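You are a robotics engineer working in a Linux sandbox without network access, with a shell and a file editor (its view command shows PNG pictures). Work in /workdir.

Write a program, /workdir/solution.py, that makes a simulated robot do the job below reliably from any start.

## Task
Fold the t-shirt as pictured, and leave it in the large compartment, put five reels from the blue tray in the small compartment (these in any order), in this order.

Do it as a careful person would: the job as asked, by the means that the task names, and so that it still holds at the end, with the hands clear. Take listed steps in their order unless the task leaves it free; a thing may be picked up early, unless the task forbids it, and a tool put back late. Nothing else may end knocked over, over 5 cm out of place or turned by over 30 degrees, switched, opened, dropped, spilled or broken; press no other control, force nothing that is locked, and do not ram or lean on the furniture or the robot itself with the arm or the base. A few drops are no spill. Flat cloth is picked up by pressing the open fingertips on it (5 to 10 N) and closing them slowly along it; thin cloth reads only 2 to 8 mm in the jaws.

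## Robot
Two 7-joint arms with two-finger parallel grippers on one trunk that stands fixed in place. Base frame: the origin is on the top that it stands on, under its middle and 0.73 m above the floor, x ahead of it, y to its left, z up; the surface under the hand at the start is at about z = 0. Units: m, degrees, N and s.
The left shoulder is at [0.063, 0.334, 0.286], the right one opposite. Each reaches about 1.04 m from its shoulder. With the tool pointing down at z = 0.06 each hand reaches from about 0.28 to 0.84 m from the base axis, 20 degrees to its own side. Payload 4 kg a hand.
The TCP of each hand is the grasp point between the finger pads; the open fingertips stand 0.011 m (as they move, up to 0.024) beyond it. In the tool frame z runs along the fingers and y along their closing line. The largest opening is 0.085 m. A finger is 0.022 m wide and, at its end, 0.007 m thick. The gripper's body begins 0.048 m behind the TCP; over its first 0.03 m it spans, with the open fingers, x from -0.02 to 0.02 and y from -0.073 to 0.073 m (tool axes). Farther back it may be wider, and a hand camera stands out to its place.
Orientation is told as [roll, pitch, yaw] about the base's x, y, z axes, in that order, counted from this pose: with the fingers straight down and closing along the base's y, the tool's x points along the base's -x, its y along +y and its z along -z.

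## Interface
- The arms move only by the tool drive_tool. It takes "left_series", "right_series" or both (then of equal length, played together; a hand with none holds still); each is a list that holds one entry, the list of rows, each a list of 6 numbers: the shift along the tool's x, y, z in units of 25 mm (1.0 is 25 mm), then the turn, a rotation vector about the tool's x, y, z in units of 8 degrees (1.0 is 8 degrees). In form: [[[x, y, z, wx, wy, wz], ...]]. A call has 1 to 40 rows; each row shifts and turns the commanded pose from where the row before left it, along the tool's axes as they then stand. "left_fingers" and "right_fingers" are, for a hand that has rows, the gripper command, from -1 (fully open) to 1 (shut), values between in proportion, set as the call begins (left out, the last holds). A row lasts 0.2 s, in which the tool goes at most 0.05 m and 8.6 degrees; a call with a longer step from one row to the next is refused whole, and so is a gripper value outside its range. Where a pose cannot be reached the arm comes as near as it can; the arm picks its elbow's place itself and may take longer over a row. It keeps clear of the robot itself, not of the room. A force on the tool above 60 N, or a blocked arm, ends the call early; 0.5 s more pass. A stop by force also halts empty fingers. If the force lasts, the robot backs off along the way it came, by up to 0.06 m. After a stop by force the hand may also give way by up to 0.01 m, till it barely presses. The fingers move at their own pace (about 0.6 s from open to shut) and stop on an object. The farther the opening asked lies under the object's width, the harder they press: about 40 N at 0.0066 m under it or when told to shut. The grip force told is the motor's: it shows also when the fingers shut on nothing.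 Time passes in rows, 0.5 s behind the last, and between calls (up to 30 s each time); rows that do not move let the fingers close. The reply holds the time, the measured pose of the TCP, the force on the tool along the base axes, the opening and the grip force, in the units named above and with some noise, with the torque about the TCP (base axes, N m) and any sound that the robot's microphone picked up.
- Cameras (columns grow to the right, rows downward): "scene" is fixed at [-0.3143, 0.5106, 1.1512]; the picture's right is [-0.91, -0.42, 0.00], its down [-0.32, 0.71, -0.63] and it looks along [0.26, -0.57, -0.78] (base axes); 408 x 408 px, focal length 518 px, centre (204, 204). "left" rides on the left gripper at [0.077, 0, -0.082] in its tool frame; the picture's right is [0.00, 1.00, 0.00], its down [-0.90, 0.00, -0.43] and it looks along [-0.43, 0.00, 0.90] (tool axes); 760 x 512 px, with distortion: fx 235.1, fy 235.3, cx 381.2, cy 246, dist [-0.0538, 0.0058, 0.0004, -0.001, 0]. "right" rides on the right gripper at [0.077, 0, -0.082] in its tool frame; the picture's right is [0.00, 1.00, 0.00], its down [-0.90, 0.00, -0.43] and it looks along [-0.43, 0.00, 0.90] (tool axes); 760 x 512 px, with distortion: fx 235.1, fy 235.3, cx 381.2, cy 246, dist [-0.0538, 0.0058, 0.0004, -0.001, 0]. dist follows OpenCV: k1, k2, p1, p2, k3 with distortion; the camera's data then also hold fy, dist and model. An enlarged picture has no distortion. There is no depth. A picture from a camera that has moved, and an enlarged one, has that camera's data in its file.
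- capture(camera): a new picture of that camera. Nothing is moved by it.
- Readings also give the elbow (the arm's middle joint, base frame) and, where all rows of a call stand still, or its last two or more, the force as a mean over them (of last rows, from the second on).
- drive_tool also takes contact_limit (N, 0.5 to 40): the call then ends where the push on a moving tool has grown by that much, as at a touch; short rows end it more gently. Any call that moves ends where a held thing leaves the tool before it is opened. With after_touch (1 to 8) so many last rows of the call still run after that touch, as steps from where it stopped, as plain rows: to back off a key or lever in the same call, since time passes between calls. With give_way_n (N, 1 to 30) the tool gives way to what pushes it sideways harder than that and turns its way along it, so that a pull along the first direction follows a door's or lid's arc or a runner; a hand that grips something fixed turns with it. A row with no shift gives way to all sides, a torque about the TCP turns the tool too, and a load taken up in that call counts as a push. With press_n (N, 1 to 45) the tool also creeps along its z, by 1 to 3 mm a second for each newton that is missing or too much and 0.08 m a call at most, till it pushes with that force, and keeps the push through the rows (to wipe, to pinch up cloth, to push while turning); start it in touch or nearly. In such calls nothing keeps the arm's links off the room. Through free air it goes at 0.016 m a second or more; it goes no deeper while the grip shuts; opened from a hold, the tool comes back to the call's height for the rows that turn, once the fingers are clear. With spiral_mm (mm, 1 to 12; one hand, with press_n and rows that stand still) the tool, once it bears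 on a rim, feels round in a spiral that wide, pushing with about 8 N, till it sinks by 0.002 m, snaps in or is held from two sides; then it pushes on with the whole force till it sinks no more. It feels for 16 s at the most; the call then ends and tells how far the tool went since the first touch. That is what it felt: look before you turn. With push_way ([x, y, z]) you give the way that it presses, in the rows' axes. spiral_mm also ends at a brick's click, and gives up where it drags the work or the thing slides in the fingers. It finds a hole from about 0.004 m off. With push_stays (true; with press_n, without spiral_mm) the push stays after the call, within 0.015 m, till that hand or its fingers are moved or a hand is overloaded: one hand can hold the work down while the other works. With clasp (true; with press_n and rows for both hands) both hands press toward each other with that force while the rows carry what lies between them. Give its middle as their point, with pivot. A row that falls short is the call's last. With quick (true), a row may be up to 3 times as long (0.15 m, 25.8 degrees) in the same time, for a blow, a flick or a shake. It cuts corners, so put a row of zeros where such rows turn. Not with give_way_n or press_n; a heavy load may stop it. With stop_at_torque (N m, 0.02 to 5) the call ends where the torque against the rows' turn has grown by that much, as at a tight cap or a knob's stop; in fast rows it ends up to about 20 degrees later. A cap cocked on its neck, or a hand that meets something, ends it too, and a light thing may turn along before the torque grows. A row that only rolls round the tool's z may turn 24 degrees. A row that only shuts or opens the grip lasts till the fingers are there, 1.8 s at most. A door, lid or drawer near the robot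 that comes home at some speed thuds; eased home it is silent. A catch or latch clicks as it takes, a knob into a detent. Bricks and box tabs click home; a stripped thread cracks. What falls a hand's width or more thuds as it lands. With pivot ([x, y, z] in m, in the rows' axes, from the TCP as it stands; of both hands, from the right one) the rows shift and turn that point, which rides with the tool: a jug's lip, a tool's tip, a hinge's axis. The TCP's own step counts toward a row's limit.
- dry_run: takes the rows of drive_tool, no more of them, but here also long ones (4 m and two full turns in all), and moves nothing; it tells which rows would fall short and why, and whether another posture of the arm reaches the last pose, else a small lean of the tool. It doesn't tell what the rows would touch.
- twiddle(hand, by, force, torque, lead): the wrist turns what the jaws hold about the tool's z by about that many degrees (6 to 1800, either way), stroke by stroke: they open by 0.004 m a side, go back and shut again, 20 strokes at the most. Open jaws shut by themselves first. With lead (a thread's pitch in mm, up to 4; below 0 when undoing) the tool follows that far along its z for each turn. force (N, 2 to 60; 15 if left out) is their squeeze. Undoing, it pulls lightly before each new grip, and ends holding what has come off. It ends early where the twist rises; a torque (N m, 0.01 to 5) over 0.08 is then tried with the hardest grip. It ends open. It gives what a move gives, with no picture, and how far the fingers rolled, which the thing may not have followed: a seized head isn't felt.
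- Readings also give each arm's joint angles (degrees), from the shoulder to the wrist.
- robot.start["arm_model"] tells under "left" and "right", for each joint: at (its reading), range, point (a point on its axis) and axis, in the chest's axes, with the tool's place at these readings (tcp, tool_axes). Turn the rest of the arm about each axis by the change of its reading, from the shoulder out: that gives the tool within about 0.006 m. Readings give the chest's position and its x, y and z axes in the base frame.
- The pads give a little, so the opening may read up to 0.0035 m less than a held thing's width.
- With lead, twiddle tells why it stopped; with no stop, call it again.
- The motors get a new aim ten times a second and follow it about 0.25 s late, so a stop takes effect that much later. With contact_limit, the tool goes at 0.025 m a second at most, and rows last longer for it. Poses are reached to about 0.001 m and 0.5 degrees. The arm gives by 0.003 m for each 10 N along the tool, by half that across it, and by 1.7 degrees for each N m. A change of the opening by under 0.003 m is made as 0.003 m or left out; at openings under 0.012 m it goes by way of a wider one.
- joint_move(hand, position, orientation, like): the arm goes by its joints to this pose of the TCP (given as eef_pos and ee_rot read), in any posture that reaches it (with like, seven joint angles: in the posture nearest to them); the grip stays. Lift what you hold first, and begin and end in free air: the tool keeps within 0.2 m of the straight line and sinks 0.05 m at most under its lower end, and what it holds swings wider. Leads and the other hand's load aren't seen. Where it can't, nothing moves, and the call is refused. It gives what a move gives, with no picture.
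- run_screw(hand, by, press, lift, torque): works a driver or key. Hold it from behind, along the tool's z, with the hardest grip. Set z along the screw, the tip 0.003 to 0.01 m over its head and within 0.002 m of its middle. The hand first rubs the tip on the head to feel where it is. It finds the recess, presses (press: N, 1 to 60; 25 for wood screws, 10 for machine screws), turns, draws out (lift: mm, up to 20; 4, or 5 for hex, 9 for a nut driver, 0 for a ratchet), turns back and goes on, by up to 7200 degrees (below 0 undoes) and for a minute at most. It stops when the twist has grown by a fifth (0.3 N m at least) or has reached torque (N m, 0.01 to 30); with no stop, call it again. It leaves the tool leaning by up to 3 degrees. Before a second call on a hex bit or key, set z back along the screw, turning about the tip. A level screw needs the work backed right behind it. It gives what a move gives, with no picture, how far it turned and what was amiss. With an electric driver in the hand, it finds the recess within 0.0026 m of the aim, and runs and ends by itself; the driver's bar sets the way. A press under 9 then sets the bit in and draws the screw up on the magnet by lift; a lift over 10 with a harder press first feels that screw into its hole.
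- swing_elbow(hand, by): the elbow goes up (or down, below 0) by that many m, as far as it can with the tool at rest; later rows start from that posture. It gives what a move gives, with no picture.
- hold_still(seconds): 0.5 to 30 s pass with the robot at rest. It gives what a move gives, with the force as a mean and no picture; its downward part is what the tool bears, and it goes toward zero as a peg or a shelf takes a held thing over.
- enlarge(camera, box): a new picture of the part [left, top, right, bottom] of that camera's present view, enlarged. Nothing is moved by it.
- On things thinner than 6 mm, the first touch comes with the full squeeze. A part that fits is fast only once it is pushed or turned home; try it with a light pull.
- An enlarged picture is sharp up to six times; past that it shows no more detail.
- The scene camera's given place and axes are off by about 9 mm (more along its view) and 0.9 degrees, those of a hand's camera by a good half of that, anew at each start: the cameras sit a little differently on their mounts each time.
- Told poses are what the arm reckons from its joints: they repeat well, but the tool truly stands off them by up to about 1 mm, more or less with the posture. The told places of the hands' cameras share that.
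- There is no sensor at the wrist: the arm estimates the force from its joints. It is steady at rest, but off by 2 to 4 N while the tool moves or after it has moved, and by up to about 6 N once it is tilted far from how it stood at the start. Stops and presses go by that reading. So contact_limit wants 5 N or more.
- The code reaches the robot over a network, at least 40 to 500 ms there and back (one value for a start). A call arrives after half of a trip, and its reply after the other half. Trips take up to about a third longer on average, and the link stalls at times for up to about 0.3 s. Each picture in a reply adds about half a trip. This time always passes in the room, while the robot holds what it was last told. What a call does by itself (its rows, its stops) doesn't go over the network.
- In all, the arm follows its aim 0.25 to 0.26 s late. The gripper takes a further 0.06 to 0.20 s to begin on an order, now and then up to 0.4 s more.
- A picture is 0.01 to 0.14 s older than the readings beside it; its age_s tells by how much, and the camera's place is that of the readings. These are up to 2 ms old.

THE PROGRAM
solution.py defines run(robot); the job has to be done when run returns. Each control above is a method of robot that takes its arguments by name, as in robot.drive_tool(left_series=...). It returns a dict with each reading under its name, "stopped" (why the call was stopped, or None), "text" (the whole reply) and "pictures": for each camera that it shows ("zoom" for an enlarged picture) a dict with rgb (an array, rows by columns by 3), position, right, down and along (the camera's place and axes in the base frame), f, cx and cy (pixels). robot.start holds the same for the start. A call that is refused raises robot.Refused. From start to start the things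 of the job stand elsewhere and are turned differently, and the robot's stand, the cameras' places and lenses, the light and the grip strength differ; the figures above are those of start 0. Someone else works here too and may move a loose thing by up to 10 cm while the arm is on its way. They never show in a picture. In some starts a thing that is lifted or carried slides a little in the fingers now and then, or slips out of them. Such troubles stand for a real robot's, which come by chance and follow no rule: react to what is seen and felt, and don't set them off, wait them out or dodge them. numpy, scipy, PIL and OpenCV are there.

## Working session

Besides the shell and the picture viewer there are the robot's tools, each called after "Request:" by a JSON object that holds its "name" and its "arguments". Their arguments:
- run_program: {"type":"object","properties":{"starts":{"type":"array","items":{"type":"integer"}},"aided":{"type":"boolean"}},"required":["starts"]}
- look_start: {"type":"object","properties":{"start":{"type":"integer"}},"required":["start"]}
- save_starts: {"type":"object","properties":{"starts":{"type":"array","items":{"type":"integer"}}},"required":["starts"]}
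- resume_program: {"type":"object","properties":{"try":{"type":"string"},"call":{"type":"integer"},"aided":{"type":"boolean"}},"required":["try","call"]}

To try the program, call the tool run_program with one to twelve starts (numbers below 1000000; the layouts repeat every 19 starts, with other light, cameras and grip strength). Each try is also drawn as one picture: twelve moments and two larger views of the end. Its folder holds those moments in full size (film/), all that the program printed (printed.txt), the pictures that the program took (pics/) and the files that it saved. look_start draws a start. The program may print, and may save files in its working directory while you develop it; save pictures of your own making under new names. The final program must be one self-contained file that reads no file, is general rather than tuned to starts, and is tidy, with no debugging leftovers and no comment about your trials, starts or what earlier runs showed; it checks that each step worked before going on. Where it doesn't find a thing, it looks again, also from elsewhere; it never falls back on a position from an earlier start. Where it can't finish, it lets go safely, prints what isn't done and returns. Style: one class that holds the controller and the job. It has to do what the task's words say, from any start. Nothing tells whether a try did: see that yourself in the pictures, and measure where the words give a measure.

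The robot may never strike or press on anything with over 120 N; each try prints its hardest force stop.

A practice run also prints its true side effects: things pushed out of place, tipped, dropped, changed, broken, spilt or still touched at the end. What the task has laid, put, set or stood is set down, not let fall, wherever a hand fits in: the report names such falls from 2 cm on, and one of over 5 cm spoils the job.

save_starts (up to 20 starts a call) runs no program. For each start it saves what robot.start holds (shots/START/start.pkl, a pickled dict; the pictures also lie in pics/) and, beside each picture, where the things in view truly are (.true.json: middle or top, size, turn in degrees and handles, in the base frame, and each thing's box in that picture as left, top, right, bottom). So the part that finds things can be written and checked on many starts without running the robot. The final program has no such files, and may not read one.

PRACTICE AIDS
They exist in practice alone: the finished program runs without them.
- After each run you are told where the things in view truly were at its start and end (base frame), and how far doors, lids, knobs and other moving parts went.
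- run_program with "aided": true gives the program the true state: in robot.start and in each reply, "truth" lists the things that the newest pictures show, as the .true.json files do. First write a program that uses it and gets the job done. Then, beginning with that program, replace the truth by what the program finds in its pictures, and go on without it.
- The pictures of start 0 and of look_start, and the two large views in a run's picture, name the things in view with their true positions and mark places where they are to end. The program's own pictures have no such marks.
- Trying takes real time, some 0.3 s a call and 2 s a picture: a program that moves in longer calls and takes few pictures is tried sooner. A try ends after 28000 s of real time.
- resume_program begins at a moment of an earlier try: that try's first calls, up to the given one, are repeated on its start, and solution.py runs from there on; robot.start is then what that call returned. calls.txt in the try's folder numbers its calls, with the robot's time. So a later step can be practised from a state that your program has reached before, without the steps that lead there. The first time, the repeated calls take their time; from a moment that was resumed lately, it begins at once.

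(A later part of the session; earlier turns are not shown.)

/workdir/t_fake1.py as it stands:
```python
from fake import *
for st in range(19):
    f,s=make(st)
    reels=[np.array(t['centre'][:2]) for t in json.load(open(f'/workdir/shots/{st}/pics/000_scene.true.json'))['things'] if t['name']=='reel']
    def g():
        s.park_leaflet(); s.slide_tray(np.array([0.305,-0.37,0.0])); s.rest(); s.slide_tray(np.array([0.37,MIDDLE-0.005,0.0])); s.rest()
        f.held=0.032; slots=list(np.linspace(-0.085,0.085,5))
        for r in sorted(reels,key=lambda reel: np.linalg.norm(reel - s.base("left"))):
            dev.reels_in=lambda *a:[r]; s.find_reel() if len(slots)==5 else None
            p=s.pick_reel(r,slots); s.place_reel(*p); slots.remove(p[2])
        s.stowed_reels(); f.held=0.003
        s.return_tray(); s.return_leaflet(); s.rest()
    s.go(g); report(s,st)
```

```bash
cd /workdir && time python3 t_fake1.py
```

```text
0
  196s
  >> feel_to @64 87s left ([0.160,0.180,0. | #65 88s/1 l [160,180,33] [0,-16,100] F[0,0,0] g56.0 q[60,32,-4,141,17, |    !! ['SHORT left q4=141']
  >> feel_to @64 87s left ([0.160,0.180,0. | #66 89s/1 l [160,180,33] [0,-16,100] F[0,0,0] g32.0 q[60,32,-4,141,17, |    !! ['SHORT left q4=141']
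  >> feel_to @88 114s left ([0.122,0.117,0 | #89 115s/1 l [122,117,32] [0,-7,90] F[0,0,0] g56.0 q[82,30,9,141,-9,15 |    !! ['SHORT left q4=142']
  >> feel_to @88 114s left ([0.122,0.117,0 | #90 116s/1 l [122,117,32] [0,-7,90] F[0,0,0] g32.0 q[82,30,9,141,-9,15 |    !! ['SHORT left q4=142']
  > pick_reel @97 124s [0.192,0.116] (-0.0 | #100 126s/1 l [192,116,61] [0,0,90] F[0,0,0] g56.0 q[65,23,9,141,-13,1 |    !! ['SHORT left q4=141']
  >> feel_to @100 126s left ([0.192,0.116, | #101 127s/1 l [192,116,31] [0,0,90] F[0,0,0] g56.0 q[61,29,5,142,-17,8 |    !! ['SHORT left q4=143']
  >> feel_to @100 126s left ([0.192,0.116, | #102 128s/1 l [192,116,31] [0,0,90] F[0,0,0] g32.0 q[61,29,5,142,-17,8 |    !! ['SHORT left q4=143']
  > place_reel @102 128s [0.192,0.116] ([0 | #103 129s/1 l [192,116,69] [0,0,90] F[0,0,0] g32.0 q[67,21,12,140,-13, |    !! ['SHORT left q4=142']
  >> slide_leaflet @124 161s right [0.448, | #132 174s/2 r [470,-219,127] [67,57,153] F[0,0,0] g50.0 q[34,72,-16,66 |    !! ['SHORT right q6=117']
  >> slide_leaflet @124 161s right [0.448, | #134 175s/2 r [470,-219,227] [67,57,153] F[0,0,0] g50.0 q[34,62,-17,68 |    !! ['SHORT right q6=123']
1
  184s
   | #1 4s/0 r [450,-550,300] [0,0,180] F[0,0,0] g85.0 q[-4,21,36,84,-12,78 |    !! ['SHORT right q3=83']
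  > set_upright @1 4s right [0.450,-0.550, | #2 7s/0 rJ [450,-550,300] [0,0,180] F[0,0,0] g85.0 q[-29,19,0,83,0,76, |    !! ['SHORT right q3=83']
  >> feel_to @51 72s left ([0.151,0.155,0. | #52 73s/1 l [151,155,32] [0,-12,90] F[0,0,0] g56.0 q[71,30,3,141,7,18, |    !! ['SHORT left q4=142']
  >> feel_to @51 72s left ([0.151,0.155,0. | #53 74s/1 l [151,155,32] [0,-12,90] F[0,0,0] g32.0 q[71,30,3,141,7,18, |    !! ['SHORT left q4=142']
  > place_reel @53 74s [0.151,0.158] ([0.1 | #54 75s/1 l [151,155,70] [0,-12,90] F[0,0,0] g32.0 q[70,22,2,140,7,28, |    !! ['SHORT left q4=141']
  >> feel_to @63 84s left ([0.220,0.164,0. | #64 84s/1 l [220,164,32] [0,-5,100] F[0,0,0] g56.0 q[52,29,4,142,1,12, |    !! ['SHORT left q4=142']
  >> feel_to @63 84s left ([0.220,0.164,0. | #65 85s/1 l [220,164,32] [0,-5,100] F[0,0,0] g32.0 q[52,29,4,142,1,12, |    !! ['SHORT left q4=142']
  > place_reel @65 85s [0.220,0.165] ([0.2 | #66 86s/1 l [220,164,70] [0,-5,100] F[0,0,0] g32.0 q[53,21,5,140,1,22, |    !! ['SHORT left q4=141']
  >> feel_to @75 95s left ([0.122,0.090,0. | #76 96s/1 l [122,90,32] [0,-2,90] F[0,0,0] g56.0 q[76,29,0,141,1,10,13 |    !! ['SHORT left q4=141']
  >> feel_to @75 95s left ([0.122,0.090,0. | #77 97s/1 l [122,90,32] [0,-2,90] F[0,0,0] g32.0 q[76,29,0,141,1,10,13 |    !! ['SHORT left q4=141']
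2
  180s
  >> slide_leaflet @12 19s right [0.448,-0 | #13 22s/0 r [470,-219,127] [67,57,153] F[0,0,0] g50.0 q[43,70,2,67,40, |    !! ['SHORT right q6=117']
  >> feel_to @50 69s left ([0.181,0.147,0. | #51 70s/1 l [181,147,32] [0,-7,100] F[0,0,0] g56.0 q[62,29,4,142,1,14, |    !! ['SHORT left q4=142']
  >> feel_to @50 69s left ([0.181,0.147,0. | #52 71s/1 l [181,147,32] [0,-7,100] F[0,0,0] g32.0 q[62,29,4,142,1,14, |    !! ['SHORT left q4=142']
  > place_reel @52 71s [0.181,0.148] ([0.1 | #53 72s/1 l [181,147,70] [0,-7,100] F[0,0,0] g32.0 q[63,21,4,140,1,24, |    !! ['SHORT left q4=141']
3
  194s
  > pick_reel @72 97s [0.177,0.191] (-0.08 | #75 100s/1 l [178,188,63] [0,-14,110] F[0,0,0] g56.0 q[73,25,23,141,-1 |    !! ['SHORT left q4=141']
  >> feel_to @75 100s left ([0.178,0.188,0 | #76 101s/1 l [178,188,33] [0,-14,110] F[0,0,0] g56.0 q[70,32,19,142,-1 |    !! ['SHORT left q4=142']
  >> feel_to @75 100s left ([0.178,0.188,0 | #77 101s/1 l [178,188,33] [0,-14,110] F[0,0,0] g32.0 q[70,32,19,142,-1 |    !! ['SHORT left q4=142']
  > place_reel @77 101s [0.177,0.191] ([0. | #78 103s/1 l [178,188,71] [0,-14,110] F[0,0,0] g32.0 q[75,24,25,140,-1 |    !! ['SHORT left q4=142']
  > pick_reel @84 109s [0.128,0.135] (-0.0 | #87 112s/1 l [128,133,62] [0,-9,100] F[0,0,0] g56.0 q[87,24,19,141,-14 |    !! ['SHORT left q4=141']
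  >> feel_to @87 112s left ([0.128,0.133,0 | #88 113s/1 l [128,133,32] [0,-9,100] F[0,0,0] g56.0 q[83,30,14,142,-19 |    !! ['SHORT left q4=142']
  >> feel_to @87 112s left ([0.128,0.133,0 | #89 114s/1 l [128,133,32] [0,-9,100] F[0,0,0] g32.0 q[83,30,14,142,-19 |    !! ['SHORT left q4=142']
  > place_reel @89 114s [0.128,0.135] ([0. | #90 115s/1 l [128,133,70] [0,-9,100] F[0,0,0] g32.0 q[89,22,21,140,-14 |    !! ['SHORT left q4=142']
  >> feel_to @99 125s left ([0.195,0.119,0 | #100 126s/1 l [195,119,32] [0,-2,90] F[0,0,0] g56.0 q[66,29,10,141,-21 |    !! ['SHORT left q4=141']
  >> feel_to @99 125s left ([0.195,0.119,0 | #101 126s/1 l [195,119,32] [0,-2,90] F[0,0,0] g32.0 q[66,29,10,141,-21 |    !! ['SHORT left q4=141']
  >> slide_leaflet @123 158s right [0.448, | #131 171s/2 r [470,-219,127] [67,57,153] F[0,0,0] g50.0 q[35,72,-15,66 |    !! ['SHORT right q6=117']
  >> slide_leaflet @123 158s right [0.448, | #133 173s/2 r [470,-219,227] [67,57,153] F[0,0,0] g50.0 q[34,61,-16,68 |    !! ['SHORT right q6=123']
4
  171s
  >> feel_to @51 72s left ([0.129,0.176,0. | #52 72s/1 l [129,176,33] [0,-17,100] F[0,0,0] g56.0 q[64,33,-8,141,17, |    !! ['SHORT left q4=141']
  >> feel_to @51 72s left ([0.129,0.176,0. | #53 73s/1 l [129,176,33] [0,-17,100] F[0,0,0] g32.0 q[64,33,-8,141,17, |    !! ['SHORT left q4=141']
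  >> feel_to @63 84s left ([0.198,0.178,0. | #64 84s/1 l [198,178,32] [0,-10,100] F[0,0,0] g56.0 q[50,30,-5,141,22, |    !! ['SHORT left q4=142']
  >> feel_to @63 84s left ([0.198,0.178,0. | #65 85s/1 l [198,178,32] [0,-10,100] F[0,0,0] g32.0 q[50,30,-5,141,22, |    !! ['SHORT left q4=142']
  >> feel_to @75 95s left ([0.163,0.113,0. | #76 96s/1 l [163,113,32] [0,-3,90] F[0,0,0] g56.0 q[59,30,-8,141,24,13 |    !! ['SHORT left q4=141']
  >> feel_to @75 95s left ([0.163,0.113,0. | #77 97s/1 l [163,113,32] [0,-3,90] F[0,0,0] g32.0 q[59,30,-8,141,24,13 |    !! ['SHORT left q4=141']
5
  193s
  >> feel_to @51 71s left ([0.093,0.205,0. | #52 72s/1 l [93,205,33] [0,-25,100] F[0,0,0] g56.0 q[77,35,0,141,2,27, |    !! ['SHORT left q4=142']
  >> feel_to @51 71s left ([0.093,0.205,0. | #53 73s/1 l [93,205,33] [0,-25,100] F[0,0,0] g32.0 q[77,35,0,141,2,27, |    !! ['SHORT left q4=142']
  > place_reel @53 73s [0.092,0.211] ([0.0 | #54 74s/1 l [93,205,71] [0,-25,100] F[0,0,0] g32.0 q[76,27,0,140,2,36, |    !! ['SHORT left q4=141']
  >> feel_to @63 84s left ([0.161,0.196,0. | #64 84s/1 l [161,196,33] [0,-17,110] F[0,0,0] g56.0 q[62,32,4,141,3,22 |    !! ['SHORT left q4=142']
  >> feel_to @63 84s left ([0.161,0.196,0. | #65 85s/1 l [161,196,33] [0,-17,110] F[0,0,0] g32.0 q[62,32,4,141,3,22 |    !! ['SHORT left q4=142']
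  > place_reel @65 85s [0.160,0.200] ([0.1 | #66 86s/1 l [161,196,71] [0,-17,110] F[0,0,0] g32.0 q[62,24,4,140,3,32 |    !! ['SHORT left q4=141']
  > place_reel @77 98s [0.047,0.151] ([0.0 | #79 104s/1 l [233,-148,70] [0,29,90] F[0,0,0] g32.0 q[43,38,-25,119,-5 |    !! ['SHORT left q4=141']
  > pick_reel @84 108s [0.115,0.140] (-0.0 | #87 111s/1 l [115,138,62] [0,-10,90] F[0,0,0] g56.0 q[101,25,31,141,-2 |    !! ['SHORT left q4=142']
  >> feel_to @87 111s left ([0.115,0.138,0 | #88 112s/1 l [115,138,32] [0,-10,90] F[0,0,0] g56.0 q[95,31,24,142,-28 |    !! ['SHORT left q4=143']
  >> feel_to @87 111s left ([0.115,0.138,0 | #89 113s/1 l [115,138,32] [0,-10,90] F[0,0,0] g32.0 q[95,31,24,142,-28 |    !! ['SHORT left q4=143']
  > place_reel @89 113s [0.115,0.140] ([0. | #90 114s/1 l [115,138,70] [0,-10,90] F[0,0,0] g32.0 q[103,24,34,141,-2 |    !! ['SHORT left q4=142']
  > pick_reel @96 121s [0.184,0.130] (-0.0 | #99 124s/1 l [184,129,62] [0,-3,90] F[0,0,0] g56.0 q[83,24,29,141,-27, |    !! ['SHORT left q4=142']
6
  188s
  >> feel_to @52 74s left ([0.180,0.179,0. | #53 75s/1 l [180,179,32] [0,-12,110] F[0,0,0] g56.0 q[52,31,-4,141,15, |    !! ['SHORT left q4=142']
  >> feel_to @52 74s left ([0.180,0.179,0. | #54 76s/1 l [180,179,32] [0,-12,110] F[0,0,0] g32.0 q[52,31,-4,141,15, |    !! ['SHORT left q4=142']
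  > place_reel @54 76s [0.179,0.182] ([0.1 | #55 77s/1 l [180,179,70] [0,-12,110] F[0,0,0] g32.0 q[49,23,-8,140,12, |    !! ['SHORT left q4=141']
  >> feel_to @88 110s left ([0.239,0.148,0 | #89 111s/1 l [239,148,31] [0,0,90] F[0,0,0] g56.0 q[39,30,-7,141,23,9, |    !! ['SHORT left q4=142']
  >> feel_to @88 110s left ([0.239,0.148,0 | #90 112s/1 l [239,148,31] [0,0,90] F[0,0,0] g32.0 q[39,30,-7,141,23,9, |    !! ['SHORT left q4=142']
  >> slide_leaflet @123 153s right [0.448, | #131 166s/1 r [470,-219,127] [67,57,153] F[0,0,0] g50.0 q[35,71,-15,66 |    !! ['SHORT right q6=117']
  >> slide_leaflet @123 153s right [0.448, | #133 168s/1 r [470,-219,227] [67,57,153] F[0,0,0] g50.0 q[35,61,-15,68 |    !! ['SHORT right q6=123']
7
  187s
  >> feel_to @51 72s left ([0.193,0.199,0. | #52 73s/1 l [193,199,33] [0,-14,110] F[0,0,0] g56.0 q[56,31,6,142,3,19 |    !! ['SHORT left q4=142']
  >> feel_to @51 72s left ([0.193,0.199,0. | #53 74s/1 l [193,199,33] [0,-14,110] F[0,0,0] g32.0 q[56,31,6,142,3,19 |    !! ['SHORT left q4=142']
  > place_reel @53 74s [0.192,0.202] ([0.1 | #54 75s/1 l [193,199,71] [0,-14,110] F[0,0,0] g32.0 q[57,23,7,140,3,29 |    !! ['SHORT left q4=141']
  >> feel_to @63 84s left ([0.133,0.153,0. | #64 85s/1 l [133,153,32] [0,-12,100] F[0,0,0] g56.0 q[71,30,1,141,3,19 |    !! ['SHORT left q4=142']
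  >> feel_to @63 84s left ([0.133,0.153,0. | #65 86s/1 l [133,153,32] [0,-12,100] F[0,0,0] g32.0 q[71,30,1,141,3,19 |    !! ['SHORT left q4=142']
  > place_reel @65 86s [0.133,0.156] ([0.1 | #66 87s/1 l [133,153,70] [0,-12,100] F[0,0,0] g32.0 q[71,22,1,140,3,28 |    !! ['SHORT left q4=141']
  >> feel_to @75 96s left ([0.196,0.127,0. | #76 97s/1 l [196,127,32] [0,-2,90] F[0,0,0] g56.0 q[57,29,0,142,4,9,28 |    !! ['SHORT left q4=142']
  >> feel_to @75 96s left ([0.196,0.127,0. | #77 98s/1 l [196,127,32] [0,-2,90] F[0,0,0] g32.0 q[57,29,0,142,4,9,28 |    !! ['SHORT left q4=142']
  > place_reel @77 98s [0.196,0.127] ([0.1 | #78 99s/1 l [196,127,70] [0,-2,90] F[0,0,0] g32.0 q[56,21,0,140,3,19,2 |    !! ['SHORT left q4=141']
  >> feel_to @87 108s left ([0.255,0.173,0 | #88 109s/1 l [255,173,32] [0,-2,90] F[0,0,0] g56.0 q[41,29,2,141,1,9,4 |    !! ['SHORT left q4=142']
  >> feel_to @87 108s left ([0.255,0.173,0 | #89 110s/1 l [255,173,32] [0,-2,90] F[0,0,0] g32.0 q[41,29,2,141,1,9,4 |    !! ['SHORT left q4=142']
  >> slide_leaflet @122 151s right [0.448, | #132 165s/2 r [470,-219,227] [67,57,153] F[0,0,0] g50.0 q[35,61,-14,68 |    !! ['SHORT right q6=122']
8
  188s
  >> slide_leaflet @1 4s left [0.448,-0.54 | #2 6s/0 l [309,149,127] [67,57,165] F[0,0,0] g50.0 q[-9,64,24,140,-72, |    !! ['SHORT left q4=144', 'SHORT left q7=177']
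  >> slide_leaflet @1 4s left [0.448,-0.54 | #4 8s/0 l [355,81,93] [67,57,165] F[0,0,0] g50.0 q[1,67,15,134,-89,92, |    !! ['SHORT left q7=176']
  >> slide_leaflet @1 4s left [0.448,-0.54 | #5 9s/0 l [359,32,82] [67,57,165] F[0,0,0] g50.0 q[7,69,10,133,-98,91, |    !! ['SHORT left q7=171']
  >> slide_leaflet @1 4s left [0.448,-0.54 | #6 10s/0 l [359,32,82] [67,57,165] F[0,0,0] g3.0 q[7,69,10,133,-98,91, |    !! ['SHORT left q7=170']
  >> slide_leaflet @1 4s left [0.448,-0.54 | #7 15s/0 l [496,-335,82] [67,57,153] F[0,0,0] g3.0 q[38,74,1,67,-108,6 |    !! ['SHORT left q7=163']
  >> feel_to @51 73s left ([0.128,0.160,0. | #52 74s/1 l [128,160,33] [0,-14,100] F[0,0,0] g56.0 q[61,32,-12,141,22 |    !! ['SHORT left q4=141']
  >> feel_to @51 73s left ([0.128,0.160,0. | #53 75s/1 l [128,160,33] [0,-14,100] F[0,0,0] g32.0 q[61,32,-12,141,22 |    !! ['SHORT left q4=141']
  >> feel_to @63 85s left ([0.197,0.161,0. | #64 86s/1 l [197,161,32] [0,-7,110] F[0,0,0] g56.0 q[46,30,-8,141,23,1 |    !! ['SHORT left q4=142']
  >> feel_to @63 85s left ([0.197,0.161,0. | #65 86s/1 l [197,161,32] [0,-7,110] F[0,0,0] g32.0 q[46,30,-8,141,23,1 |    !! ['SHORT left q4=142']
  >> feel_to @75 97s left ([0.093,0.098,0. | #76 98s/1 l [93,98,32] [0,9,-10] F[0,0,0] g56.0 q[44,36,-36,141,47,17, |    !! ['SHORT left q4=141']
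  >> feel_to @75 97s left ([0.093,0.098,0. | #77 99s/1 l [93,98,32] [0,9,-10] F[0,0,0] g32.0 q[44,36,-36,141,47,17, |    !! ['SHORT left q4=141']
  >> feel_to @87 111s left ([0.160,0.096,0 | #88 112s/1 l [160,96,31] [0,0,90] F[0,0,0] g56.0 q[61,29,-6,141,20,9,2 |    !! ['SHORT left q4=142']
9
  184s
  >> feel_to @51 72s left ([0.202,0.207,0. | #52 73s/1 l [202,207,33] [0,-14,120] F[0,0,0] g56.0 q[46,31,0,141,9,20 |    !! ['SHORT left q4=141']
  >> feel_to @51 72s left ([0.202,0.207,0. | #53 74s/1 l [202,207,33] [0,-14,120] F[0,0,0] g32.0 q[46,31,0,141,9,20 |    !! ['SHORT left q4=141']
  >> feel_to @63 84s left ([0.156,0.148,0. | #64 84s/1 l [156,148,32] [0,-10,90] F[0,0,0] g56.0 q[63,30,-4,141,20,1 |    !! ['SHORT left q4=141']
  >> feel_to @63 84s left ([0.156,0.148,0. | #65 85s/1 l [156,148,32] [0,-10,90] F[0,0,0] g32.0 q[63,30,-4,141,20,1 |    !! ['SHORT left q4=141']
  >> feel_to @75 96s left ([0.268,0.200,0. | #76 97s/1 l [268,200,32] [0,-2,100] F[0,0,0] g56.0 q[31,29,-1,142,13,9 |    !! ['SHORT left q4=142']
  >> feel_to @75 96s left ([0.268,0.200,0. | #77 97s/1 l [268,200,32] [0,-2,100] F[0,0,0] g32.0 q[31,29,-1,142,13,9 |    !! ['SHORT left q4=142']
  > place_reel @77 97s [0.268,0.200] ([0.2 | #78 99s/1 l [268,200,70] [0,-2,100] F[0,0,0] g32.0 q[27,21,-6,140,11,1 |    !! ['SHORT left q4=141']
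  >> feel_to @87 108s left ([0.225,0.140,0 | #88 109s/1 l [225,140,31] [0,0,90] F[0,0,0] g56.0 q[46,29,-3,142,11,8, |    !! ['SHORT left q4=142']
  >> feel_to @87 108s left ([0.225,0.140,0 | #89 110s/1 l [225,140,31] [0,0,90] F[0,0,0] g32.0 q[46,29,-3,142,11,8, |    !! ['SHORT left q4=142']
  > place_reel @89 110s [0.225,0.140] ([0. | #90 111s/1 l [225,140,69] [0,0,90] F[0,0,0] g32.0 q[42,21,-8,140,9,18, |    !! ['SHORT left q4=141']
  >> slide_leaflet @122 151s right [0.448, | #132 165s/2 r [470,-219,227] [67,57,153] F[0,0,0] g50.0 q[41,60,-2,69, |    !! ['SHORT right q6=117']
10
  191s
   | #1 4s/0 r [450,-550,300] [0,0,-180] F[0,0,0] g85.0 q[116,-24,131,84,18 |    !! ['SHORT right q3=132', 'SHORT right q2=-37']
  > set_upright @1 4s right [0.450,-0.550, | #2 6s/0 rJ [450,-550,300] [0,0,180] F[0,0,0] g85.0 q[-29,19,0,83,0,76, |    !! ['SHORT right q3=132', 'SHORT right q2=-37']
  >> feel_to @52 75s left ([0.166,0.157,0. | #53 76s/1 l [166,157,32] [0,-10,100] F[0,0,0] g56.0 q[63,30,1,141,7,17 |    !! ['SHORT left q4=142']
  >> feel_to @52 75s left ([0.166,0.157,0. | #54 77s/1 l [166,157,32] [0,-10,100] F[0,0,0] g32.0 q[63,30,1,141,7,17 |    !! ['SHORT left q4=142']
  >> feel_to @64 87s left ([0.230,0.197,0. | #65 88s/1 l [230,197,32] [0,-9,110] F[0,0,0] g56.0 q[46,30,4,141,5,15, |    !! ['SHORT left q4=142']
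  >> feel_to @64 87s left ([0.230,0.197,0. | #66 89s/1 l [230,197,32] [0,-9,110] F[0,0,0] g32.0 q[46,30,4,141,5,15, |    !! ['SHORT left q4=142']
  > place_reel @66 89s [0.229,0.199] ([0.2 | #67 90s/1 l [230,197,70] [0,-9,110] F[0,0,0] g32.0 q[46,22,4,139,5,25, |    !! ['SHORT left q4=141']
  >> slide_leaflet @123 155s right [0.448, | #131 168s/2 r [470,-219,127] [67,57,153] F[0,0,0] g50.0 q[35,72,-15,66 |    !! ['SHORT right q6=117']
  >> slide_leaflet @123 155s right [0.448, | #133 169s/2 r [470,-219,227] [67,57,153] F[0,0,0] g50.0 q[34,61,-16,68 |    !! ['SHORT right q6=123']
11
  194s
  >> feel_to @63 84s left ([0.164,0.192,0. | #64 85s/1 l [164,192,33] [0,-17,100] F[0,0,0] g56.0 q[64,32,3,141,8,22 |    !! ['SHORT left q4=142']
  >> feel_to @63 84s left ([0.164,0.192,0. | #65 86s/1 l [164,192,33] [0,-17,100] F[0,0,0] g32.0 q[64,32,3,141,8,22 |    !! ['SHORT left q4=142']
  >> feel_to @87 111s left ([0.120,0.133,0 | #88 112s/1 l [120,133,32] [0,-10,90] F[0,0,0] g56.0 q[91,31,20,141,-22 |    !! ['SHORT left q4=142']
  >> feel_to @87 111s left ([0.120,0.133,0 | #89 113s/1 l [120,133,32] [0,-10,90] F[0,0,0] g32.0 q[91,31,20,141,-22 |    !! ['SHORT left q4=142']
  >> feel_to @99 124s left ([0.188,0.126,0 | #100 125s/1 l [188,126,32] [0,-3,90] F[0,0,0] g56.0 q[72,30,17,142,-29 |    !! ['SHORT left q4=142']
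  >> feel_to @99 124s left ([0.188,0.126,0 | #101 126s/1 l [188,126,32] [0,-3,90] F[0,0,0] g32.0 q[72,30,17,142,-29 |    !! ['SHORT left q4=142']
  > place_reel @101 126s [0.188,0.127] ([0 | #102 127s/1 l [188,126,70] [0,-3,90] F[0,0,0] g32.0 q[81,23,28,140,-22 |    !! ['SHORT left q4=141']
  >> slide_leaflet @123 157s right [0.448, | #133 172s/2 r [470,-219,227] [67,57,153] F[0,0,0] g50.0 q[35,61,-14,68 |    !! ['SHORT right q6=122']
12
  188s
   | #1 4s/0 r [450,-550,300] [0,0,180] F[0,0,0] g85.0 q[-6,21,34,84,-11,77 |    !! ['SHORT right q3=76']
  >> feel_to @52 76s left ([0.196,0.195,0. | #53 76s/1 l [196,195,32] [0,-12,120] F[0,0,0] g56.0 q[43,31,-6,141,16, |    !! ['SHORT left q4=142']
  >> feel_to @52 76s left ([0.196,0.195,0. | #54 77s/1 l [196,195,32] [0,-12,120] F[0,0,0] g32.0 q[43,31,-6,141,16, |    !! ['SHORT left q4=142']
  >> feel_to @64 87s left ([0.147,0.138,0. | #65 88s/1 l [147,138,32] [0,-9,90] F[0,0,0] g56.0 q[60,30,-11,141,29,1 |    !! ['SHORT left q4=142']
  >> feel_to @64 87s left ([0.147,0.138,0. | #66 89s/1 l [147,138,32] [0,-9,90] F[0,0,0] g32.0 q[60,30,-11,141,29,1 |    !! ['SHORT left q4=142']
  >> feel_to @76 99s left ([0.263,0.183,0. | #77 100s/1 l [263,183,32] [0,-2,90] F[0,0,0] g56.0 q[30,30,-8,141,29,1 |    !! ['SHORT left q4=141']
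  >> feel_to @76 99s left ([0.263,0.183,0. | #78 101s/1 l [263,183,32] [0,-2,90] F[0,0,0] g32.0 q[30,30,-8,141,29,1 |    !! ['SHORT left q4=141']
  >> feel_to @88 112s left ([0.215,0.126,0 | #89 113s/1 l [215,126,31] [0,0,90] F[0,0,0] g56.0 q[45,30,-8,141,27,9, |    !! ['SHORT left q4=141']
  >> feel_to @88 112s left ([0.215,0.126,0 | #90 113s/1 l [215,126,31] [0,0,90] F[0,0,0] g32.0 q[45,30,-8,141,27,9, |    !! ['SHORT left q4=141']
  >> slide_leaflet @123 155s right [0.448, | #133 169s/2 r [470,-219,227] [67,57,153] F[0,0,0] g50.0 q[41,60,-1,69, |    !! ['SHORT right q6=117']
13
  186s
   | #1 4s/0 r [450,-550,300] [0,0,-180] F[0,0,0] g85.0 q[-4,21,36,84,-12,7 |    !! ['SHORT right q3=86']
  > set_upright @1 4s right [0.450,-0.550, | #2 6s/0 rJ [450,-550,300] [0,0,180] F[0,0,0] g85.0 q[-29,19,0,83,0,76, |    !! ['SHORT right q3=86']
  >> feel_to @63 84s left ([0.186,0.199,0. | #64 85s/1 l [186,199,33] [0,-14,130] F[0,0,0] g56.0 q[51,31,5,141,-6,2 |    !! ['SHORT left q4=142']
  >> feel_to @63 84s left ([0.186,0.199,0. | #65 86s/1 l [186,199,33] [0,-14,130] F[0,0,0] g32.0 q[51,31,5,141,-6,2 |    !! ['SHORT left q4=142']
  > place_reel @65 86s [0.184,0.201] ([0.1 | #66 87s/1 l [186,199,71] [0,-14,130] F[0,0,0] g32.0 q[53,23,8,140,-4,3 |    !! ['SHORT left q4=141']
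  >> feel_to @75 97s left ([0.075,0.143,0. | #76 98s/1 l [75,143,33] [0,-16,130] F[0,0,0] g56.0 q[73,32,-1,141,-15, |    !! ['SHORT left q4=141']
  >> feel_to @75 97s left ([0.075,0.143,0. | #77 98s/1 l [75,143,33] [0,-16,130] F[0,0,0] g32.0 q[73,32,-1,141,-15, |    !! ['SHORT left q4=141']
  >> feel_to @87 109s left ([0.142,0.137,0 | #88 110s/1 l [142,137,32] [0,-9,100] F[0,0,0] g56.0 q[69,30,1,141,3,16 |    !! ['SHORT left q4=142']
  >> feel_to @87 109s left ([0.142,0.137,0 | #89 111s/1 l [142,137,32] [0,-9,100] F[0,0,0] g32.0 q[69,30,1,141,3,16 |    !! ['SHORT left q4=142']
  > place_reel @89 111s [0.142,0.139] ([0. | #90 112s/1 l [142,137,70] [0,-9,100] F[0,0,0] g32.0 q[69,22,0,139,3,26 |    !! ['SHORT left q4=141']
  >> feel_to @99 122s left ([0.211,0.132,0 | #100 123s/1 l [211,132,32] [0,-2,90] F[0,0,0] g56.0 q[53,29,0,141,5,10 |    !! ['SHORT left q4=141']
  >> feel_to @99 122s left ([0.211,0.132,0 | #101 124s/1 l [211,132,32] [0,-2,90] F[0,0,0] g32.0 q[53,29,0,141,5,10 |    !! ['SHORT left q4=141']
14
  187s
  >> slide_leaflet @12 20s right [0.448,-0 | #13 22s/0 r [470,-219,127] [67,57,153] F[0,0,0] g50.0 q[41,70,-2,67,43 |    !! ['SHORT right q6=119']
  >> feel_to @62 81s left ([0.169,0.176,0. | #63 82s/1 l [169,176,33] [0,-14,100] F[0,0,0] g56.0 q[65,31,5,141,4,20 |    !! ['SHORT left q4=142']
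  >> feel_to @62 81s left ([0.169,0.176,0. | #64 83s/1 l [169,176,33] [0,-14,100] F[0,0,0] g32.0 q[65,31,5,141,4,20 |    !! ['SHORT left q4=142']
  >> feel_to @74 94s left ([0.071,0.109,0. | #75 95s/1 l [71,109,33] [0,23,0] F[0,0,0] g56.0 q[35,39,-31,141,-3,14, |    !! ['SHORT left q4=141']
  >> feel_to @74 94s left ([0.071,0.109,0. | #76 96s/1 l [71,109,33] [0,23,0] F[0,0,0] g32.0 q[35,39,-31,141,-3,14, |    !! ['SHORT left q4=141']
  >> feel_to @86 108s left ([0.136,0.111,0 | #87 109s/1 l [136,111,32] [0,-5,90] F[0,0,0] g56.0 q[86,30,18,141,-28, |    !! ['SHORT left q4=142']
  >> feel_to @86 108s left ([0.136,0.111,0 | #88 109s/1 l [136,111,32] [0,-5,90] F[0,0,0] g32.0 q[86,30,18,141,-28, |    !! ['SHORT left q4=142']
  > place_reel @88 109s [0.136,0.112] ([0. | #89 111s/1 l [136,111,70] [0,-5,90] F[0,0,0] g32.0 q[95,23,29,140,-21, |    !! ['SHORT left q4=141']
  >> feel_to @98 120s left ([0.205,0.114,0 | #99 121s/1 l [205,114,31] [0,0,90] F[0,0,0] g56.0 q[66,30,14,141,-37,1 |    !! ['SHORT left q4=141']
  >> feel_to @98 120s left ([0.205,0.114,0 | #100 122s/1 l [205,114,31] [0,0,90] F[0,0,0] g32.0 q[66,30,14,141,-37, |    !! ['SHORT left q4=141']
  >> slide_leaflet @122 154s right [0.448, | #132 169s/2 r [470,-219,227] [67,57,153] F[0,0,0] g50.0 q[41,60,-2,69, |    !! ['SHORT right q6=117']
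15
  188s
  >> feel_to @51 72s left ([0.156,0.204,0. | #52 73s/1 l [156,204,33] [0,-19,120] F[0,0,0] g56.0 q[57,33,3,141,0,24 |    !! ['SHORT left q4=142']
  >> feel_to @51 72s left ([0.156,0.204,0. | #53 74s/1 l [156,204,33] [0,-19,120] F[0,0,0] g32.0 q[57,33,3,141,0,24 |    !! ['SHORT left q4=142']
  >> feel_to @63 84s left ([0.120,0.139,0. | #64 85s/1 l [120,139,32] [0,-10,90] F[0,0,0] g56.0 q[74,30,-1,142,10,1 |    !! ['SHORT left q4=142']
  >> feel_to @63 84s left ([0.120,0.139,0. | #65 85s/1 l [120,139,32] [0,-10,90] F[0,0,0] g32.0 q[74,30,-1,142,10,1 |    !! ['SHORT left q4=142']
  > place_reel @65 85s [0.120,0.141] ([0.1 | #66 87s/1 l [120,139,70] [0,-10,90] F[0,0,0] g32.0 q[72,22,-4,140,8,27 |    !! ['SHORT left q4=141']
  >> feel_to @75 96s left ([0.224,0.207,0. | #76 97s/1 l [224,207,32] [0,-10,120] F[0,0,0] g56.0 q[45,30,5,141,2,17 |    !! ['SHORT left q4=142']
  >> feel_to @75 96s left ([0.224,0.207,0. | #77 98s/1 l [224,207,32] [0,-10,120] F[0,0,0] g32.0 q[45,30,5,141,2,17 |    !! ['SHORT left q4=142']
  >> feel_to @87 108s left ([0.190,0.142,0 | #88 109s/1 l [190,142,32] [0,-5,100] F[0,0,0] g56.0 q[58,29,0,141,6,13 |    !! ['SHORT left q4=142']
  >> feel_to @87 108s left ([0.190,0.142,0 | #89 110s/1 l [190,142,32] [0,-5,100] F[0,0,0] g32.0 q[58,29,0,141,6,13 |    !! ['SHORT left q4=142']
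  > place_reel @89 110s [0.190,0.143] ([0. | #90 111s/1 l [190,142,70] [0,-5,100] F[0,0,0] g32.0 q[57,21,0,139,5,23 |    !! ['SHORT left q4=141']
  >> slide_leaflet @122 152s right [0.448, | #130 166s/1 r [470,-219,127] [67,57,153] F[0,0,0] g50.0 q[34,72,-16,66 |    !! ['SHORT right q6=117']
  >> slide_leaflet @122 152s right [0.448, | #132 167s/2 r [470,-219,227] [67,57,153] F[0,0,0] g50.0 q[34,62,-16,68 |    !! ['SHORT right q6=123']
16
  193s
  >> feel_to @52 74s left ([0.110,0.188,0. | #53 75s/1 l [110,188,33] [0,-21,100] F[0,0,0] g56.0 q[66,34,-10,141,16 |    !! ['SHORT left q4=141']
  >> feel_to @52 74s left ([0.110,0.188,0. | #54 76s/1 l [110,188,33] [0,-21,100] F[0,0,0] g32.0 q[66,34,-10,141,16 |    !! ['SHORT left q4=141']
  >> feel_to @64 86s left ([0.179,0.188,0. | #65 87s/1 l [179,188,33] [0,-14,110] F[0,0,0] g56.0 q[50,31,-6,141,17, |    !! ['SHORT left q4=142']
  >> feel_to @64 86s left ([0.179,0.188,0. | #66 88s/1 l [179,188,33] [0,-14,110] F[0,0,0] g32.0 q[50,31,-6,141,17, |    !! ['SHORT left q4=142']
  >> feel_to @88 113s left ([0.141,0.125,0 | #89 114s/1 l [141,125,32] [0,-7,90] F[0,0,0] g56.0 q[72,29,1,141,5,14, |    !! ['SHORT left q4=142']
  >> feel_to @88 113s left ([0.141,0.125,0 | #90 115s/1 l [141,125,32] [0,-7,90] F[0,0,0] g32.0 q[72,29,1,141,5,14, |    !! ['SHORT left q4=142']
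  >> feel_to @100 126s left ([0.210,0.123, | #101 127s/1 l [210,123,31] [0,0,90] F[0,0,0] g56.0 q[53,29,0,141,0,8,3 |    !! ['SHORT left q4=142']
  >> feel_to @100 126s left ([0.210,0.123, | #102 128s/1 l [210,123,31] [0,0,90] F[0,0,0] g32.0 q[53,29,0,141,0,8,3 |    !! ['SHORT left q4=142']
  >> slide_leaflet @123 157s right [0.448, | #131 170s/1 r [470,-219,127] [67,57,153] F[0,0,0] g50.0 q[35,72,-15,66 |    !! ['SHORT right q6=117']
  >> slide_leaflet @123 157s right [0.448, | #133 172s/2 r [470,-219,227] [67,57,153] F[0,0,0] g50.0 q[34,61,-16,68 |    !! ['SHORT right q6=123']
17
  188s
  >> feel_to @51 72s left ([0.174,0.193,0. | #52 73s/1 l [174,193,33] [0,-16,110] F[0,0,0] g56.0 q[58,31,2,141,6,21 |    !! ['SHORT left q4=142']
  >> feel_to @51 72s left ([0.174,0.193,0. | #53 74s/1 l [174,193,33] [0,-16,110] F[0,0,0] g32.0 q[58,31,2,141,6,21 |    !! ['SHORT left q4=142']
  >> feel_to @63 84s left ([0.118,0.143,0. | #64 85s/1 l [118,143,32] [0,-12,90] F[0,0,0] g56.0 q[74,31,-2,141,11,1 |    !! ['SHORT left q4=141']
  >> feel_to @63 84s left ([0.118,0.143,0. | #65 86s/1 l [118,143,32] [0,-12,90] F[0,0,0] g32.0 q[74,31,-2,141,11,1 |    !! ['SHORT left q4=141']
  >> feel_to @75 96s left ([0.238,0.171,0. | #76 97s/1 l [238,171,32] [0,-3,100] F[0,0,0] g56.0 q[44,29,1,142,7,11, |    !! ['SHORT left q4=142']
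  >> feel_to @75 96s left ([0.238,0.171,0. | #77 98s/1 l [238,171,32] [0,-3,100] F[0,0,0] g32.0 q[44,29,1,142,7,11, |    !! ['SHORT left q4=142']
  > place_reel @77 98s [0.238,0.172] ([0.2 | #78 99s/1 l [238,171,70] [0,-3,100] F[0,0,0] g32.0 q[43,21,-1,140,6,21 |    !! ['SHORT left q4=141']
  >> feel_to @87 108s left ([0.183,0.121,0 | #88 109s/1 l [183,121,32] [0,-3,90] F[0,0,0] g56.0 q[60,29,0,141,9,12, |    !! ['SHORT left q4=141']
  >> feel_to @87 108s left ([0.183,0.121,0 | #89 110s/1 l [183,121,32] [0,-3,90] F[0,0,0] g32.0 q[60,29,0,141,9,12, |    !! ['SHORT left q4=141']
  >> slide_leaflet @122 150s right [0.448, | #132 165s/1 r [470,-219,227] [67,57,153] F[0,0,0] g50.0 q[35,61,-14,68 |    !! ['SHORT right q6=122']
18
  184s
   | #1 4s/0 r [450,-550,300] [0,0,180] F[0,0,0] g85.0 q[116,-24,132,84,18, |    !! ['SHORT right q2=-36', 'SHORT right q3=133']
  > set_upright @1 4s right [0.450,-0.550, | #2 6s/0 rJ [450,-550,300] [0,0,180] F[0,0,0] g85.0 q[-29,19,0,83,0,76, |    !! ['SHORT right q2=-36', 'SHORT right q3=133']
  >> feel_to @51 72s left ([0.155,0.176,0. | #52 73s/1 l [155,176,33] [0,-16,100] F[0,0,0] g56.0 q[64,32,0,141,10,2 |    !! ['SHORT left q4=141']
  >> feel_to @51 72s left ([0.155,0.176,0. | #53 74s/1 l [155,176,33] [0,-16,100] F[0,0,0] g32.0 q[64,32,0,141,10,2 |    !! ['SHORT left q4=141']
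  >> feel_to @63 84s left ([0.223,0.188,0. | #64 85s/1 l [223,188,32] [0,-7,130] F[0,0,0] g56.0 q[44,29,3,142,-2,14 |    !! ['SHORT left q4=142']
  >> feel_to @63 84s left ([0.223,0.188,0. | #65 86s/1 l [223,188,32] [0,-7,130] F[0,0,0] g32.0 q[44,29,3,142,-2,14 |    !! ['SHORT left q4=142']
  > place_reel @65 86s [0.222,0.189] ([0.2 | #66 87s/1 l [223,188,70] [0,-7,130] F[0,0,0] g32.0 q[46,21,4,140,-1,24 |    !! ['SHORT left q4=141']
  >> feel_to @87 108s left ([0.198,0.119,0 | #88 109s/1 l [198,119,31] [0,0,90] F[0,0,0] g56.0 q[54,29,-2,142,9,8,2 |    !! ['SHORT left q4=142']
  >> feel_to @87 108s left ([0.198,0.119,0 | #89 110s/1 l [198,119,31] [0,0,90] F[0,0,0] g32.0 q[54,29,-2,142,9,8,2 |    !! ['SHORT left q4=142']
  > place_reel @89 110s [0.198,0.119] ([0. | #90 111s/1 l [198,119,69] [0,0,90] F[0,0,0] g32.0 q[51,21,-6,140,7,18, |    !! ['SHORT left q4=141']
real	0m33.595s
user	0m31.286s
sys	0m2.994s
```

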